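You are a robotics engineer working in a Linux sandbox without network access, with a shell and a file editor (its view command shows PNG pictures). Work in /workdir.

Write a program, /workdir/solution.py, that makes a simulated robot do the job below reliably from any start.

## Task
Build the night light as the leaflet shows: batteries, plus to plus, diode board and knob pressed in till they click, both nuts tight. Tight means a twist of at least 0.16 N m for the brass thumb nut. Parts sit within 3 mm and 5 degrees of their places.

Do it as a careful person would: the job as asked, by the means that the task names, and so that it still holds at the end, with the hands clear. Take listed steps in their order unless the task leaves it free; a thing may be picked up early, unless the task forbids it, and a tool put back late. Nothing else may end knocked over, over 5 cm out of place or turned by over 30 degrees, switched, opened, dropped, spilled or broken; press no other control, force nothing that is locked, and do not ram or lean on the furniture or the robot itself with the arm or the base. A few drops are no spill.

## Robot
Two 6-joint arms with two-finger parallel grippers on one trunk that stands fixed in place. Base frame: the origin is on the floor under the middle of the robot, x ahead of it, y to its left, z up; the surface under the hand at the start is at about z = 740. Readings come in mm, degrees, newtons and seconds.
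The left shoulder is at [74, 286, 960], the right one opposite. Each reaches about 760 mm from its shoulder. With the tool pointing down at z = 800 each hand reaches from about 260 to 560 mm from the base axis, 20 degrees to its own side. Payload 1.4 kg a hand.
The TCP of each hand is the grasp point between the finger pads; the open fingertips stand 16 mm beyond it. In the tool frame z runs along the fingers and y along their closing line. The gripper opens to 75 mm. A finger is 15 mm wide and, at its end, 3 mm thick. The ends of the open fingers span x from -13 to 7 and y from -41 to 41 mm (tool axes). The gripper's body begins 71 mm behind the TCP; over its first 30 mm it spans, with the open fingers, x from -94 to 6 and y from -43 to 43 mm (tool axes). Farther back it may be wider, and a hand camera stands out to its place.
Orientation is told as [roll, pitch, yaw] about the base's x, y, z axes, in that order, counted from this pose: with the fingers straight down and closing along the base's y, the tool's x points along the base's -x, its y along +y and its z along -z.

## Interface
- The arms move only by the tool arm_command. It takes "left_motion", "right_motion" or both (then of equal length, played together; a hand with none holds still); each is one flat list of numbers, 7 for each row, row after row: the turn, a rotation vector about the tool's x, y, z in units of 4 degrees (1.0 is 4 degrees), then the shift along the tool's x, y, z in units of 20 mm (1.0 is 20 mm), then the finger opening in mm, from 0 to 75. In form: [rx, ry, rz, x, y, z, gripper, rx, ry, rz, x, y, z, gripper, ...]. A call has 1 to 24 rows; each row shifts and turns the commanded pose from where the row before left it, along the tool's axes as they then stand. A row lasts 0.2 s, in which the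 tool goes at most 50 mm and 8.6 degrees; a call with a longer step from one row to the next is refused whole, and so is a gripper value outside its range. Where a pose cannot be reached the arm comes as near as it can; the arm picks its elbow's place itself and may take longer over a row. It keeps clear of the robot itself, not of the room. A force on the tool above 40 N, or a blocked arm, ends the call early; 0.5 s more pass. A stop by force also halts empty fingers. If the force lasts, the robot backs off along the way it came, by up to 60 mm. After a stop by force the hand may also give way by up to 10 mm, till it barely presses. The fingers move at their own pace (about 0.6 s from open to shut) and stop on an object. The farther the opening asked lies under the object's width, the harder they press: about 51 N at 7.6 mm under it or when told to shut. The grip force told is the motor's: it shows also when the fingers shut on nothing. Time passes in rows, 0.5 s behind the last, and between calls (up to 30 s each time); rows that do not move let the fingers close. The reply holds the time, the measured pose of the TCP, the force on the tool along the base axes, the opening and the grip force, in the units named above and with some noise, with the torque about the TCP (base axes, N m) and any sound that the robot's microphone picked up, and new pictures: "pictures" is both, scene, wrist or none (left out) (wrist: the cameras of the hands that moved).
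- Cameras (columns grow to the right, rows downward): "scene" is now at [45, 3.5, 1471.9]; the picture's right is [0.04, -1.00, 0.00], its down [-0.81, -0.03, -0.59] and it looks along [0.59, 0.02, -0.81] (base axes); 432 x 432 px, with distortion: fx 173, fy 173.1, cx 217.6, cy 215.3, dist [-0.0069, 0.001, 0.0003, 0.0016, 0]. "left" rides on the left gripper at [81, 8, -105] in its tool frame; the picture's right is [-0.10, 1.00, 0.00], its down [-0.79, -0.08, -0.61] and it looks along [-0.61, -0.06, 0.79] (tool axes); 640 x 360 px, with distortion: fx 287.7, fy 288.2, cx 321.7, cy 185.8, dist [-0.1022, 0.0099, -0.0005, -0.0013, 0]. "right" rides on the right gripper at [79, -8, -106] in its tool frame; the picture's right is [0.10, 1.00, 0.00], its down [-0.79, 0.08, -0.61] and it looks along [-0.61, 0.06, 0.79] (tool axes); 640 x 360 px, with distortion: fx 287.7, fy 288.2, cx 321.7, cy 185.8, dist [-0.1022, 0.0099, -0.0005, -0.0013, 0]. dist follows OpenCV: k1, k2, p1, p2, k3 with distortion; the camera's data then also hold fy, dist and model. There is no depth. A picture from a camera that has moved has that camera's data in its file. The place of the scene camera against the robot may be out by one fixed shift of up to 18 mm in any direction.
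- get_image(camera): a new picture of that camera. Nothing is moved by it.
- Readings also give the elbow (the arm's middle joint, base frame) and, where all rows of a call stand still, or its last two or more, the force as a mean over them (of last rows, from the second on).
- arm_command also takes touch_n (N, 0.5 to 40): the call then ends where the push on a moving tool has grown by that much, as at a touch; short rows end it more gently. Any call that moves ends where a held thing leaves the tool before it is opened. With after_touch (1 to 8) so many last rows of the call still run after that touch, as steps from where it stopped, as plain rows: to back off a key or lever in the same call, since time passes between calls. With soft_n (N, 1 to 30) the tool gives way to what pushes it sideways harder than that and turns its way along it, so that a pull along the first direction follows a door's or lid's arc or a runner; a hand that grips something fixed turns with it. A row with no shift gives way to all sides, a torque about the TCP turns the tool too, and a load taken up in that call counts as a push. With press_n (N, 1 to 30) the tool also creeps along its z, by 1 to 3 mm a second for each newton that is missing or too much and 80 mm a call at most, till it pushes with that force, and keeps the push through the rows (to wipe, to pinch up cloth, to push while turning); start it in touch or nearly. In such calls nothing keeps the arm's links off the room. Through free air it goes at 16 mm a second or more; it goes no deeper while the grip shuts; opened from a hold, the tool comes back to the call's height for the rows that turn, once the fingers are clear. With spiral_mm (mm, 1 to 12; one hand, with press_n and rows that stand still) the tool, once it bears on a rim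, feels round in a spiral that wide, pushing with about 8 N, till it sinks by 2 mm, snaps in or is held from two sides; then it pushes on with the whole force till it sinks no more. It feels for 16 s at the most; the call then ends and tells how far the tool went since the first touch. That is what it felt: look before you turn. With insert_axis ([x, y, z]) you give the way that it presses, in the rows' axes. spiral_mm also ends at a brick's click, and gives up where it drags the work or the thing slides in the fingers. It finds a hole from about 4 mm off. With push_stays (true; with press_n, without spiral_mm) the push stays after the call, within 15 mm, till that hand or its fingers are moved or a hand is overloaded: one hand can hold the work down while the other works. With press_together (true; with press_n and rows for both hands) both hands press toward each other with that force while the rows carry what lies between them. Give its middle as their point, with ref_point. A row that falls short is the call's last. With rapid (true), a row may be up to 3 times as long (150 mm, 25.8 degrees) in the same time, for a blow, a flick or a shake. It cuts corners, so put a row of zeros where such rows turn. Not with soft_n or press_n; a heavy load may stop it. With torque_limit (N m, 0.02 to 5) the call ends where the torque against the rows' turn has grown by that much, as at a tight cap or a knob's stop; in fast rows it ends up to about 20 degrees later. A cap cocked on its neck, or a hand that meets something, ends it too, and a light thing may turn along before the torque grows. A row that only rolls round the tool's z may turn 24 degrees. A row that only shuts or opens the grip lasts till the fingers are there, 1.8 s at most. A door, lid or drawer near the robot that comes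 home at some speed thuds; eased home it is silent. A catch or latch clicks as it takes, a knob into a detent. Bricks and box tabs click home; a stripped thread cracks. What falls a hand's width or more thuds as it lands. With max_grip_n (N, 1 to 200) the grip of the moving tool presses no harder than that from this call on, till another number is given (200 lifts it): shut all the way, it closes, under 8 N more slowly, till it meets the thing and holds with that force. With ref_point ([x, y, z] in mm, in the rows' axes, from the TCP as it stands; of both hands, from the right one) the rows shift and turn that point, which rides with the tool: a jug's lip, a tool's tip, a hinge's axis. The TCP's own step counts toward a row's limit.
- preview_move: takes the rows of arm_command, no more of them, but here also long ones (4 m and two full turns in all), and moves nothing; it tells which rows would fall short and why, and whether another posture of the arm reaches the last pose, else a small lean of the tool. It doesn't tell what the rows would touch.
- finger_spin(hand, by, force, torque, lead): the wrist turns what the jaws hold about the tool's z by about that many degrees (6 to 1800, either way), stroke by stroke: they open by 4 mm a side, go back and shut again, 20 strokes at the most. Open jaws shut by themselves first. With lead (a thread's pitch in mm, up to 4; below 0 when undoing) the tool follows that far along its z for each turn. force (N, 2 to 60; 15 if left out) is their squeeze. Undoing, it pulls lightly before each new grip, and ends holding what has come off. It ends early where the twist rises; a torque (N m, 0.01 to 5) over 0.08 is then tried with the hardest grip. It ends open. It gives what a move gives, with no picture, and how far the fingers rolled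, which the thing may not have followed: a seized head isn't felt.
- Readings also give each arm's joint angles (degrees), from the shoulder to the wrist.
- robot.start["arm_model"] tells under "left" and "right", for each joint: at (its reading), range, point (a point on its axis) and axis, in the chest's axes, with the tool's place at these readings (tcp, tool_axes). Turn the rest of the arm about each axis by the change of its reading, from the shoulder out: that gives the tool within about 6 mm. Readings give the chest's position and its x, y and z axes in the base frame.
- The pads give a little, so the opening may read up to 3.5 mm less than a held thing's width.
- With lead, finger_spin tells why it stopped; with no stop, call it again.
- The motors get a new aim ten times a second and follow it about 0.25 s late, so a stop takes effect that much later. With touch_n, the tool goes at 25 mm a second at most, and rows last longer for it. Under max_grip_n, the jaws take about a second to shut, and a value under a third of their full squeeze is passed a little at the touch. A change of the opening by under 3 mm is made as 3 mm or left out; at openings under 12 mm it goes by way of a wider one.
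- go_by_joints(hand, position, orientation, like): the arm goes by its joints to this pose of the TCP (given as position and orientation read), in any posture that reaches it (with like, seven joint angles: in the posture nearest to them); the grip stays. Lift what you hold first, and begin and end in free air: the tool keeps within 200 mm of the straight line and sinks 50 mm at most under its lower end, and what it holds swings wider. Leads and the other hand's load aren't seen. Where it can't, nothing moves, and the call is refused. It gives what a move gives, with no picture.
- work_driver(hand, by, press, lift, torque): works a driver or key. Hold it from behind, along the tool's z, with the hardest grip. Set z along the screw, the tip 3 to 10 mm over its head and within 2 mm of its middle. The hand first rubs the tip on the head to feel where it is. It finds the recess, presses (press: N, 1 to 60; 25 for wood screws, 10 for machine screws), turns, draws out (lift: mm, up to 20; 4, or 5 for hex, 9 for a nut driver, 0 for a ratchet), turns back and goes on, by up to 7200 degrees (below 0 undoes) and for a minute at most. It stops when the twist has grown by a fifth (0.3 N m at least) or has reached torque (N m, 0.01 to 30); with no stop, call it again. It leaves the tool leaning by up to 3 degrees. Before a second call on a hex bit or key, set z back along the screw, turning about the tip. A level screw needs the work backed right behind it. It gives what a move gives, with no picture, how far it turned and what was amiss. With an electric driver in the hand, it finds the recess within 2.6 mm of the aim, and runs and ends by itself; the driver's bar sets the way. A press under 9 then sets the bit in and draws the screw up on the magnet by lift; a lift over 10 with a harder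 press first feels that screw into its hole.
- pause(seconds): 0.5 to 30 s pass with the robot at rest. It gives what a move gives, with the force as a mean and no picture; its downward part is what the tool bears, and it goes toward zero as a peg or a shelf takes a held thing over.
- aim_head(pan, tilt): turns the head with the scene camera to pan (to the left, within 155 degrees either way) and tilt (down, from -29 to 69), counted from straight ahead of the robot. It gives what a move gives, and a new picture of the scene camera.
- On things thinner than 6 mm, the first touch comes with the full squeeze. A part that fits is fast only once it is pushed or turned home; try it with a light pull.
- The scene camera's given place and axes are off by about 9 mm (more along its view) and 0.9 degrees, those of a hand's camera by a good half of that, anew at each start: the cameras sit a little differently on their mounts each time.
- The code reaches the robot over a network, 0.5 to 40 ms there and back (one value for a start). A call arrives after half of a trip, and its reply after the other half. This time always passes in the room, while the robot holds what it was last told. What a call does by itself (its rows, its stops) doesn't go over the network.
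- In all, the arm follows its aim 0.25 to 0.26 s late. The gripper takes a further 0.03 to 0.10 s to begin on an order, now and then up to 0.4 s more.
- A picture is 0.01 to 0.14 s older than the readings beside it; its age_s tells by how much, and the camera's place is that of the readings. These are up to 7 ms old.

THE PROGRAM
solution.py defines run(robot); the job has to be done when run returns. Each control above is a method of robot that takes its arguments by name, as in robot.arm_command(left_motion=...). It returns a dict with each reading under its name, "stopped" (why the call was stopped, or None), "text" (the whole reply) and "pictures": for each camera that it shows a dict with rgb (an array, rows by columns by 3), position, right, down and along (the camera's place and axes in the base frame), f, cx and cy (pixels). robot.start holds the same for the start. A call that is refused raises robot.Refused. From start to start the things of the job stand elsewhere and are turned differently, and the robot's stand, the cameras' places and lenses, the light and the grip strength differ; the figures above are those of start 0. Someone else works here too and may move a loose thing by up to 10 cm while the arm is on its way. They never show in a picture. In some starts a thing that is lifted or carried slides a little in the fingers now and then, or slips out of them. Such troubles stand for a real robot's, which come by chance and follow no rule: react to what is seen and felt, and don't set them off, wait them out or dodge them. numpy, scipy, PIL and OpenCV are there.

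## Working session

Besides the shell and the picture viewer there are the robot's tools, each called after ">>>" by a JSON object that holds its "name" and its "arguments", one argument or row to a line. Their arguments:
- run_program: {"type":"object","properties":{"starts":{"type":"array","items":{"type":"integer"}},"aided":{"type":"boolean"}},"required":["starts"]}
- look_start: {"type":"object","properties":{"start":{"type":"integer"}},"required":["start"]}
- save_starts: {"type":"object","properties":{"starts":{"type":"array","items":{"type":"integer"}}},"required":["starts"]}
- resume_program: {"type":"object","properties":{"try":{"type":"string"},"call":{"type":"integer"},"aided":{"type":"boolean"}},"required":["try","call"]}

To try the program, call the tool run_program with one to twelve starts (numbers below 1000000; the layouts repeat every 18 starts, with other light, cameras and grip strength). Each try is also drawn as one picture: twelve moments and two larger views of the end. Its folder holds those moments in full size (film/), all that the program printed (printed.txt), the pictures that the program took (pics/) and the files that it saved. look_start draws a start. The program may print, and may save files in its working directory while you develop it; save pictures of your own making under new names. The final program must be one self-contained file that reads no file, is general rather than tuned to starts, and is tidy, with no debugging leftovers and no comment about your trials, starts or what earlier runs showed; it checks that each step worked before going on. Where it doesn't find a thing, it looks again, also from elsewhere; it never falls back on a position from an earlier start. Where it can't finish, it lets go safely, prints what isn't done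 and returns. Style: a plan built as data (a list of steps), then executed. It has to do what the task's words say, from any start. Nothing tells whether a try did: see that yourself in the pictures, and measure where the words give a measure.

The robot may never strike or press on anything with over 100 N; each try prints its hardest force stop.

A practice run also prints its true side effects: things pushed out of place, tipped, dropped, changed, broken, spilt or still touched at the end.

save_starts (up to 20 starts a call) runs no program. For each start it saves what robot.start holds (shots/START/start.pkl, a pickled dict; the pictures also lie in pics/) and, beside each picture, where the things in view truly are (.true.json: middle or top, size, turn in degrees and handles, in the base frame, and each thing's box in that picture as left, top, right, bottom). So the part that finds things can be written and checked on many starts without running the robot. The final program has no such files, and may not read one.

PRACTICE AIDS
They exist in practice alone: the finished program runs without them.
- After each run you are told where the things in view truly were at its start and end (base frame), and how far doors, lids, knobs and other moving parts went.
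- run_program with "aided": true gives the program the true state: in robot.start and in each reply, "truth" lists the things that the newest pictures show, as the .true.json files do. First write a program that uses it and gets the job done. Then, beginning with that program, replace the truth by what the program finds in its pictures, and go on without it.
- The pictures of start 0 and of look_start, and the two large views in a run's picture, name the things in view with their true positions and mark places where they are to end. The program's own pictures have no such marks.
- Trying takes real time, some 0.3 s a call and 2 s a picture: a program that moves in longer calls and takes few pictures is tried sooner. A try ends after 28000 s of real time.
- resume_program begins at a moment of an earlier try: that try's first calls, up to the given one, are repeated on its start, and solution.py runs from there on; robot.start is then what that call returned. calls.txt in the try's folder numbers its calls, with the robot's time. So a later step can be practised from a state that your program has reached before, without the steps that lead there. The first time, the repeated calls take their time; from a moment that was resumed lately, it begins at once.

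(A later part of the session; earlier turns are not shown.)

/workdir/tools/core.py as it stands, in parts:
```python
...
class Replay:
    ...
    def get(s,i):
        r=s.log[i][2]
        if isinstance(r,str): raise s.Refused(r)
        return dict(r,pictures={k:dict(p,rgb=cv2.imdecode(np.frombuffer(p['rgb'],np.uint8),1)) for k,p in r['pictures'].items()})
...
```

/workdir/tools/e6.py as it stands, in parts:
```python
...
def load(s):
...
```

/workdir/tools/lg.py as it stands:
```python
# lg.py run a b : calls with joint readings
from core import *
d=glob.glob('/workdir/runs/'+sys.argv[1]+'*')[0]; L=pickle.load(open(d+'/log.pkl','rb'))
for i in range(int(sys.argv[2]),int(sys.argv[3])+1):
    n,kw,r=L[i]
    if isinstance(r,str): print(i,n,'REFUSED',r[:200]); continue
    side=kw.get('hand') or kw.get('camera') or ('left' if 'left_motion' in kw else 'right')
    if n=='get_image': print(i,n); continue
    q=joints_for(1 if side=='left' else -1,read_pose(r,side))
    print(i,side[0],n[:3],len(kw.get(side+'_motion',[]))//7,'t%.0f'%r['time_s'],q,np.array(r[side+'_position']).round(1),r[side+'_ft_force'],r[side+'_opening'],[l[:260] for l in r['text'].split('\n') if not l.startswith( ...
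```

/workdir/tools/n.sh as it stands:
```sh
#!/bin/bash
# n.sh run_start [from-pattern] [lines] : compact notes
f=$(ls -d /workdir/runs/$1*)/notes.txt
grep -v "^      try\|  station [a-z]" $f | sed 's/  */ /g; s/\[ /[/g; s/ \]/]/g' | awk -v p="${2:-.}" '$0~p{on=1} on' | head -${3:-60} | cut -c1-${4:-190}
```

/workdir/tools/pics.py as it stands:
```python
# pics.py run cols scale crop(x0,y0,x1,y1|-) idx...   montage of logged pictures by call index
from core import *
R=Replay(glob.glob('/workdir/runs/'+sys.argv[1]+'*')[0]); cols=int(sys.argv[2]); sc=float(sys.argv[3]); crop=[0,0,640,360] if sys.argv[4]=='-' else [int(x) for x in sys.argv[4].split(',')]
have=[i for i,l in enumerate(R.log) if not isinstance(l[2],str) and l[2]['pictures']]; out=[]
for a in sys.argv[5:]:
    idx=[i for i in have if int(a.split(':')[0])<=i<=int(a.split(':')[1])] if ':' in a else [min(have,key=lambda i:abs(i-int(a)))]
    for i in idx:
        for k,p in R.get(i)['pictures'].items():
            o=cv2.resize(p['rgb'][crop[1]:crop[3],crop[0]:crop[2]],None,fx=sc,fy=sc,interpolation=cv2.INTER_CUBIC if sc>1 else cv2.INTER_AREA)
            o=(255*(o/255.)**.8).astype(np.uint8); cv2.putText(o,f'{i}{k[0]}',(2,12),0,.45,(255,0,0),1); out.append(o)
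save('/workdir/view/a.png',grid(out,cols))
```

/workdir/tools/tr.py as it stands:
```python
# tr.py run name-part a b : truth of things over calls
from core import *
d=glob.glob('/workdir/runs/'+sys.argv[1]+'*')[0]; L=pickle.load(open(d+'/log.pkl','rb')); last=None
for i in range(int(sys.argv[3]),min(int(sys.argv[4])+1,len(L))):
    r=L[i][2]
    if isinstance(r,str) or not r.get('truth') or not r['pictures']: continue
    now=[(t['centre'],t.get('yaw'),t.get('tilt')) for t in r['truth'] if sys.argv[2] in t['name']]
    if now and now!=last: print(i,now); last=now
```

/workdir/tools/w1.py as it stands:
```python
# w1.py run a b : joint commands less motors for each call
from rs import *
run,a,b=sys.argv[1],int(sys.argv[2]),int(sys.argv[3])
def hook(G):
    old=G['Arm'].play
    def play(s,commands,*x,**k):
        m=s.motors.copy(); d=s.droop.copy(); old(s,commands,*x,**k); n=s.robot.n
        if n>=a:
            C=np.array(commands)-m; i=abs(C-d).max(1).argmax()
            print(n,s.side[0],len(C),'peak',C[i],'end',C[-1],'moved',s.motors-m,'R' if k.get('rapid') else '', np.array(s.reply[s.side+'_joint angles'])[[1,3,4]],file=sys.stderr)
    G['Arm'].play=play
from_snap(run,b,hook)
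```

```bash
cd /workdir; tools/n.sh 035_start54 "== second nut try 0" 62 200 | grep -v station; python3 tools/lg.py 035_start54 394 408 | cut -c1-250; python3 tools/tr.py 035_start54 nut 380 412
```

```text
== second nut try 0 call 375 t 652
 nut: right cost 13.8 final False gap 8.0 tool [-6.62 -1.77 20.07 3.93 -29.83 14.65] goal [474.41 -50. 740. 0. 0. 60.]
 [378r] pane board True 0.88/21/0.6 slip 0 
 [378r] nut None None 
 [379r] pane board True 0.84/16/0.9 slip 0 
 [379r] nut None None 
 steer 1 miss 1.04 [0. 0. 0. 0.24 -0.06 0.]
 grasp err [-6.15 -2.84 -0.91 0.44 -0.92 -0.26]
 [385r] nut None None 
 in hand [6.44 -0.03 1.12 -0.12 0.95 -0.] 22.4 [7.5, 0.3, -1.8]
 [388r] nut True 0.91/48/1.8 slip 0 
 [393r] nut True 0.97/74/0.6 slip 0 
 nut: left cost 0.5 final True gap 8.0 tool [1.5 0. 18.8 0. 0. 0.] goal [371.44 130.28 788.2 0.03 -0.01 -88.99]
 [397l] nut True 1.00/75/3.4 slip 0.25 
TROUBLE call 399: the left arm has stopped short: stopped in row 3 (left hand): the force on the tool passed its limit at 40 N (the readings are from after the stop); the commanded pose is now the mea
== second nut try 1 call 399 t 701
 nut: left cost 1.3 final True gap 8.0 tool [-1.3 0.75 18.8 0. -0. 150.] goal [371.4 130.41 788.18 0.03 -0.01 -89.]
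 [403l] nut True 0.88/66/3.1 slip 0.25 
TROUBLE call 404: the left arm has stopped short: stopped in row 3 (left hand): the force on the tool passed its limit at 40 N (the readings are from after the stop); the commanded pose is now the mea
== second nut try 2 call 404 t 714
 nut: left cost 3.7 final True gap 8.0 tool [-1.45 0.39 18.8 0. -0. 165.] goal [371.46 130.44 788.14 0.03 -0.01 -89.]
 [407l] nut True 0.93/71/4.3 slip 1 
TROUBLE call 407: the nut has been moved
== second nut try 3 call 407 t 721
 [411l] hand True 1.00/110/2.4 slip 0 
 [413l] hand True 1.00/110/1.5 slip 0 
 [430r] hand True 0.90/99/2.7 slip 0 
 [432r] hand True 0.93/102/2.7 slip 0 
 found base True [372.1 26.63 743.02 0.06 -0.06 -89.38] [2865. 215.]
 found pane board True [503.57 -294.65 739.98 -0.05 0. -89.89] [1737. 61.]
 found frame board True [485.77 338.35 740. 0.01 0.03 -75.82] [1525. 13.]
 found orange pane True [523.57 -228.67 745.71 0.14 -0.32 -89.77] [268. 34.]
 found green pane True [598.78 -356.44 745.96 -0.41 0.54 -90.02] [361. 35.]
 found blue pane True [598.76 -228.58 745.98 -0.26 -0.06 -89.95] [447. 55.]
 found nut True [467.54 -41.84 739.66 0.64 -0.41 0.01] [364. 12.]
 found knob True [375.47 -149.76 740.04 0.05 -0.06 0.18] [483. 43.]
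 nut: left cost 0.5 final True gap 8.0 tool [0.75 1.3 18.8 0. -0. 60.] goal [370.96 130.66 787.57 0.07 -0.07 -89.38]
 [449l] nut True 1.00/75/2.4 slip 0 
 [450l] nut True 0.95/71/1.7 slip 0 
 steer 0 miss 2.42 [0. 0. 0. 0.2 -0.71 0.]
 grasp err [-1.3 0.81 0.36 -0.11 -0.05 -0.31]
 [455l] nut True 1.00/42/0.5 slip 0 
 in hand [1.69 -0.01 0.72 0.03 -0. 0.] 22.4 [0.1, -0.5, -2.4]
 [457l] base True 1.00/124/2.3 slip 0 
 [457l] nut True 0.93/39/0.3 slip 0 
 [459l] base True 1.00/122/2.0 slip 0 
 [459l] nut True 0.98/41/0.5 slip 0 
 steer 5 miss 0.39 [0. 1.42 0. 0.05 0.1 -0.]
 [465l] base True 0.99/125/1.7 slip 0 
 [465l] nut True 0.98/41/0.4 slip 0 
 steer 3 miss 0.25 [0. 1.31 0. 0.05 0.03 -0.]
 [469l] base True 0.99/123/2.1 slip 0 
 [469l] nut True 0.98/41/0.5 slip 0 
 steer 2 miss 0.43 [0. 1.33 0. 0.04 -0.12 -0.01]
 [472l] base True 1.00/125/1.7 slip 0 
 [472l] nut True 0.98/41/0.4 slip 0 
 steer 0 miss 0.13 [0. 1.29 0. -0.03 0. 0.]
 hover [1.36 3.11 14.47] 7.019400654026754 [21. 20. 118. 35. 87. 102.] [0.02 -0.42 -0.08 -0.11 0.02 -0.05]
394 r go_ 0 t688 [ 25.38  44.15  90.16  23.79  66.36 -50.77] [482.8 -60.2 788.1] [2.4, 1.9, -1.5] 35.5 
395 r arm 18 t693 [-28.6    3.12 107.03  70.44  90.14  -4.  ] [ 267.9 -417.3  955.7] [2.3, -2.4, 1.0] 35.5 
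396 l go_ 0 t693 [-33.46  -2.29 111.68  64.43  89.31  -2.64] [262.4 433.8 955.4] [-0.6, -1.1, 0.0] 66.2 
397 l arm 21 t698 [36.28 68.68 36.96 68.85 87.23 95.86] [469.  -64.4 811.2] [-4.9, 3.6, -0.2] 45.1 
398 l arm 3 t699 [35.51 74.34 26.68 68.99 87.57 95.91] [496.1 -73.5 809.4] [-14.1, 9.7, 3.2] 45.4 
399 l arm 3 t701 [35.35 71.71 32.3  65.43 86.81 95.92] [495.  -73.5 809. ] [2.9, -2.3, -1.3] 45.1 ['stops so far: 1, the hardest at 40 N', 'stopped in row 3 (left hand): the force on the tool passed its limit at 40 N (the readings are from after the 
400 l arm 6 t703 [35.2  69.43 31.89 67.82 86.74 95.91] [493.8 -71.1 831.1] [-18.1, 13.3, -4.2] 45.1 ['stops so far: 1, the hardest at 40 N']
401 l go_ 0 t706 [35.27 72.27 34.86 66.46 86.34 96.1 ] [481.3 -64.4 790.4] [-1.3, 2.1, 1.0] 45.4 ['stops so far: 2, the hardest at 40 N', 'stopped (left hand): the arm was blocked; the commanded pose is now the measured one']
402 l arm 24 t711 [ 43.66  62.95  42.81  64.3   87.05 -74.16] [471.9 -46.5 830.6] [4.3, -2.2, -1.1] 45.1 ['stops so far: 2, the hardest at 40 N']
403 l arm 8 t713 [  45.29   69.49   42.41   63.6    87.46 -104.75] [469.9 -64.1 776.4] [0.2, -0.1, -0.3] 45.1 ['stops so far: 2, the hardest at 40 N']
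404 l arm 4 t714 [  45.22   68.4    44.93   60.94   87.45 -104.7 ] [472.  -65.3 775.6] [-3.3, 4.6, 0.7] 39.0 ['stops so far: 3, the hardest at 40 N', 'stopped in row 3 (left hand): the force on the tool passed its limit at 40 N (the readings are from
405 l arm 9 t717 [  44.83   65.78   35.05   73.2    87.57 -104.9 ] [474.4 -62.  841.8] [-4.8, 4.2, 0.0] 39.0 ['stops so far: 3, the hardest at 40 N']
406 l go_ 0 t719 [  44.77   66.44   35.81   73.73   87.58 -104.89] [470.  -56.8 831.6] [3.2, -2.6, -0.3] 39.0 ['stops so far: 3, the hardest at 40 N']
407 l arm 4 t721 [ 45.86  73.18  27.44  70.04  87.31 -89.09] [478.1 -79.  811.1] [-3.6, 4.0, 0.1] 45.1 ['stops so far: 3, the hardest at 40 N']
408 l arm 4 t722 [ 45.77  72.57  31.39  68.6   87.42 -88.89] [473. -72. 798.] [-17.0, 18.5, -3.8] 45.1 ['stops so far: 3, the hardest at 40 N']
385 [([373.0, 27.0, 763.0], 91.0, 0), ([375.0, -77.0, 795.0], -83.0, 0)]
388 [([373.0, 27.0, 763.0], 91.0, 0), ([467.0, -51.0, 763.0], 131.0, 2), ([375.0, -77.0, 795.0], -83.0, 0)]
393 [([373.0, 27.0, 763.0], 91.0, 0), ([478.0, -49.0, 747.0], 131.0, 0), ([375.0, -77.0, 795.0], -83.0, 0)]
403 [([373.0, 27.0, 763.0], 91.0, 0), ([473.0, -48.0, 747.0], 129.0, 0), ([375.0, -77.0, 795.0], -83.0, 0)]
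404 [([373.0, 27.0, 763.0], 91.0, 0), ([471.0, -45.0, 747.0], 130.0, 0), ([375.0, -77.0, 795.0], -83.0, 0)]
411 [([373.0, 27.0, 763.0], 91.0, 0), ([468.0, -42.0, 747.0], 130.0, 0), ([375.0, -77.0, 795.0], -83.0, 0)]
```

```bash
cd /workdir; sed -n 1,156p src/m1_geometry.py | grep -n "JOINT_\|FOREARM\|STIFF\|STAND" ; sed -n 187,210p src/m1_geometry.py; cat > tools/w5.py <<'E'
# force readings against the elbow angle
from core import *
rows=[]
for d in sorted(glob.glob('/workdir/runs/03[245]_*')):
    L=pickle.load(open(d+'/log.pkl','rb'))
    for i,(n,kw,r) in enumerate(L):
        if isinstance(r,str) or n=='get_image' or not i: continue
        side=kw.get('hand') or ('left' if 'left_motion' in kw else 'right')
        q=np.delete(r[side+'_joint angles'],2); st=r['stopped'] or ''
        rows.append((q[2],np.linalg.norm(r[side+'_ft_force'][:2]),'force' in st or 'blocked' in st))
        if rows[-1][2]: print(d[-11:],i,n,q[2],st[:70])
R=np.array(rows)
for a,b in itertools.pairwise((10,22,25,28,31,34,37,40,45,50,60,80,140)):
    x=R[(R[:,0]>=a)&(R[:,0]<b)]
    if len(x): print(a,b,len(x),'F med %.1f p95 %.1f max %.1f'%(np.median(x[:,1]),np.percentile(x[:,1],95),x[:,1].max()),int(x[:,2].sum()))
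E
python3 tools/w5.py
```

```text
110:UPPER_ARM, FOREARM, FOREARM_BEND, WRIST_LINK = 264.0, np.hypot(245, 60), np.arctan2(60, 245), 74.0
111:JOINT_LOW = np.array([-140.0, -22, 20, -86, 10, -116])
112:JOINT_HIGH = np.array([160.0, 112, 168, 86, 170, 116])
113:STAND_FRONT, STAND_TOP = 167.0, 866.0
117:STIFFNESS = np.array([80.0, 80, 80, 10, 10, 10]) * RAD
def joint_room(q):
    """Degrees left to the nearest joint limit."""
    return np.nan_to_num(np.minimum(q - JOINT_LOW, JOINT_HIGH - q), nan=-99).min(-1)


def stand_gap(sign, q, sink=0.0):
    """How far the hand stays from the robot's own stand, even if it is sent lower by sink."""
    tool = chain(sign, q)[0]
    corners = HAND_CORNERS @ np.swapaxes(tool[..., :3, :3], -1, -2) + tool[..., None, :3, 3]
    return np.maximum(corners[..., 0] - STAND_FRONT, corners[..., 2] - sink - STAND_TOP).min(-1)


def weight_torques(sign, q):
    """Roughly the torques (N m) that the arm's own weight puts on joints 2 to 5."""
    tool, points, axes = chain(sign, q)
    masses = ((1.0, moved(tool, (-44, 0, -110)), 5), (0.8, points[3], 3), (1.2, points[2], 2))
    out = np.zeros(6)
    for mass, centre, last in masses:
        out[:last] += (axes * np.cross(centre - points, (0, 0, -9.8e-3 * mass))).sum(1)[:last]
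    return out[1:5]
034_start43 1177 arm_command 125.0 stopped in row 24 (left hand): the arm was blocked; the commanded pose
035_start54 399 arm_command 32.1 stopped in row 3 (left hand): the force on the tool passed its limit a
035_start54 401 go_by_joints 34.7 stopped (left hand): the arm was blocked; the commanded pose is now th
035_start54 404 arm_command 45.2 stopped in row 3 (left hand): the force on the tool passed its limit a
035_start54 409 go_by_joints 33.0 stopped (left hand): the arm was blocked; the commanded pose is now th
10 22 7 F med 1.8 p95 7.1 max 8.0 0
22 25 8 F med 2.4 p95 9.9 max 12.0 0
25 28 13 F med 4.9 p95 10.9 max 17.1 0
28 31 35 F med 5.3 p95 7.1 max 7.8 0
31 34 60 F med 4.6 p95 7.2 max 25.1 2
34 37 108 F med 4.2 p95 7.3 max 8.0 1
37 40 180 F med 3.2 p95 7.2 max 8.1 0
40 45 540 F med 2.8 p95 7.3 max 8.1 0
45 50 910 F med 2.1 p95 6.6 max 7.9 1
50 60 1518 F med 1.7 p95 6.1 max 8.4 0
60 80 6472 F med 1.7 p95 5.1 max 8.5 0
80 140 13616 F med 1.1 p95 3.8 max 15.9 1
```

```bash
cd /workdir; python3 tools/pics.py 035_start54 2 1.0 - 393 397 403 407; ls runs/035_start54/film; python3 tools/w1.py 035_start54 397 410 2>&1 | cut -c1-200
```

```text
00_0s.png
01_50s.png
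02_122s.png
03_175s.png
04_250s.png
05_352s.png
06_542s.png
07_743s.png
08_970s.png
09_1135s.png
10_1328s.png
11_1477s.png
397 l 21 peak [ 69.65  72.19 -75.72   5.55  -3.05  99.58] end [ 69.65  72.19 -75.72   5.55  -3.05  99.58] moved [ 69.72  71.02 -74.79   4.47  -2.11  98.45]  [68.7 36.9 68.9]
398 l 3 peak [ -1.21   7.87 -15.01   7.71   1.6    0.09] end [ -1.21   7.87 -15.01   7.71   1.6    0.09] moved [ -0.76   5.8  -10.58   0.33   0.37   0.07]  [74.5 26.3 69.2]
400 l 6 peak [ -0.21   3.2  -10.92  10.03  -0.05   0.09] end [ -0.21   3.2  -10.92  10.03  -0.05   0.09] moved [-0.17 -2.32 -0.31  2.31 -0.15 -0.07]  [69.5 31.8 67.9]
403 l 30 peak [  10.22  -10.6    -3.18    5.44    2.45 -201.87] end [  10.22   -0.37   -3.16    5.62    2.45 -201.87] moved [  10.02   -2.86    7.7    -2.96    1.1  -200.88]  [69.5 42.4 63.6]
405 l 9 peak [-0.76 -3.54 -8.62 11.46  0.13 -1.13] end [-0.76 -3.54 -8.62 11.46  0.13 -1.13] moved [ -0.4   -2.54 -10.05  12.41   0.1   -0.25]  [65.7 35.1 73.1]
407 l 4 peak [ 1.46  8.02 -9.06 -2.6  -1.41 16.98] end [ 1.46  8.02 -9.06 -2.6  -1.41 16.98] moved [ 1.09  6.45 -7.77 -4.08 -0.28 15.85]  [72.9 28.  69.7]
408 l 4 peak [-0.    2.71 -6.76  6.83  0.13  0.07] end [-0.    2.71 -6.76  6.83  0.13  0.07] moved [-0.08 -0.24  3.21 -0.97  0.15  0.17]  [72.7 31.2 68.7]
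```

View /workdir/view/a.png

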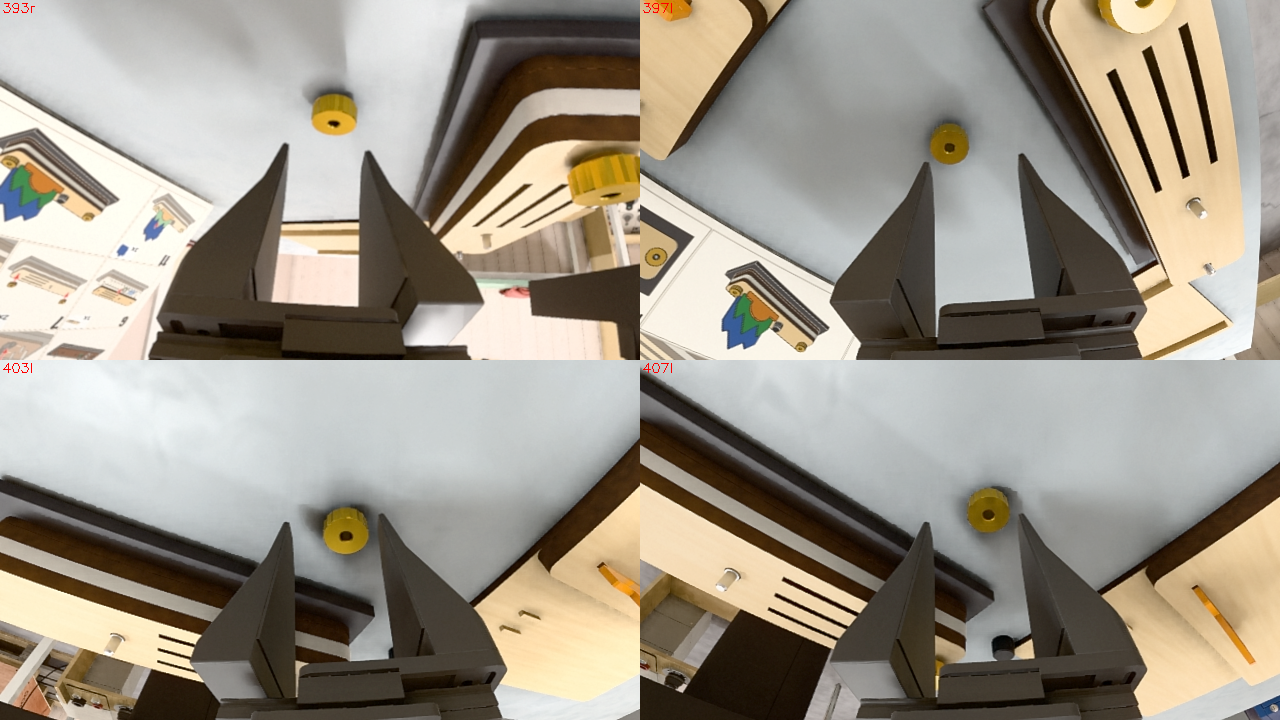

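```bash
cd /workdir; wc -l src/*.py; cat tools/build.sh
```

```text
   206 src/m1_geometry.py
   153 src/m2_shapes.py
   150 src/m3_parts.py
   449 src/m4_belief.py
   149 src/m5_arm.py
   318 src/m6_planner.py
   231 src/m7_search.py
   390 src/m8_job.py
   465 src/m9_plan.py
    70 src/z_debug.py
  2581 total
#!/bin/bash
# build.sh dev|final
cd /workdir
if [ "$1" = final ]; then cat src/m[1-9]*.py | grep -v '# dbg$' > solution.py; else cat src/m[1-9]*.py src/z_debug.py > solution.py; fi
python3 -m py_compile solution.py && wc -l solution.py
```

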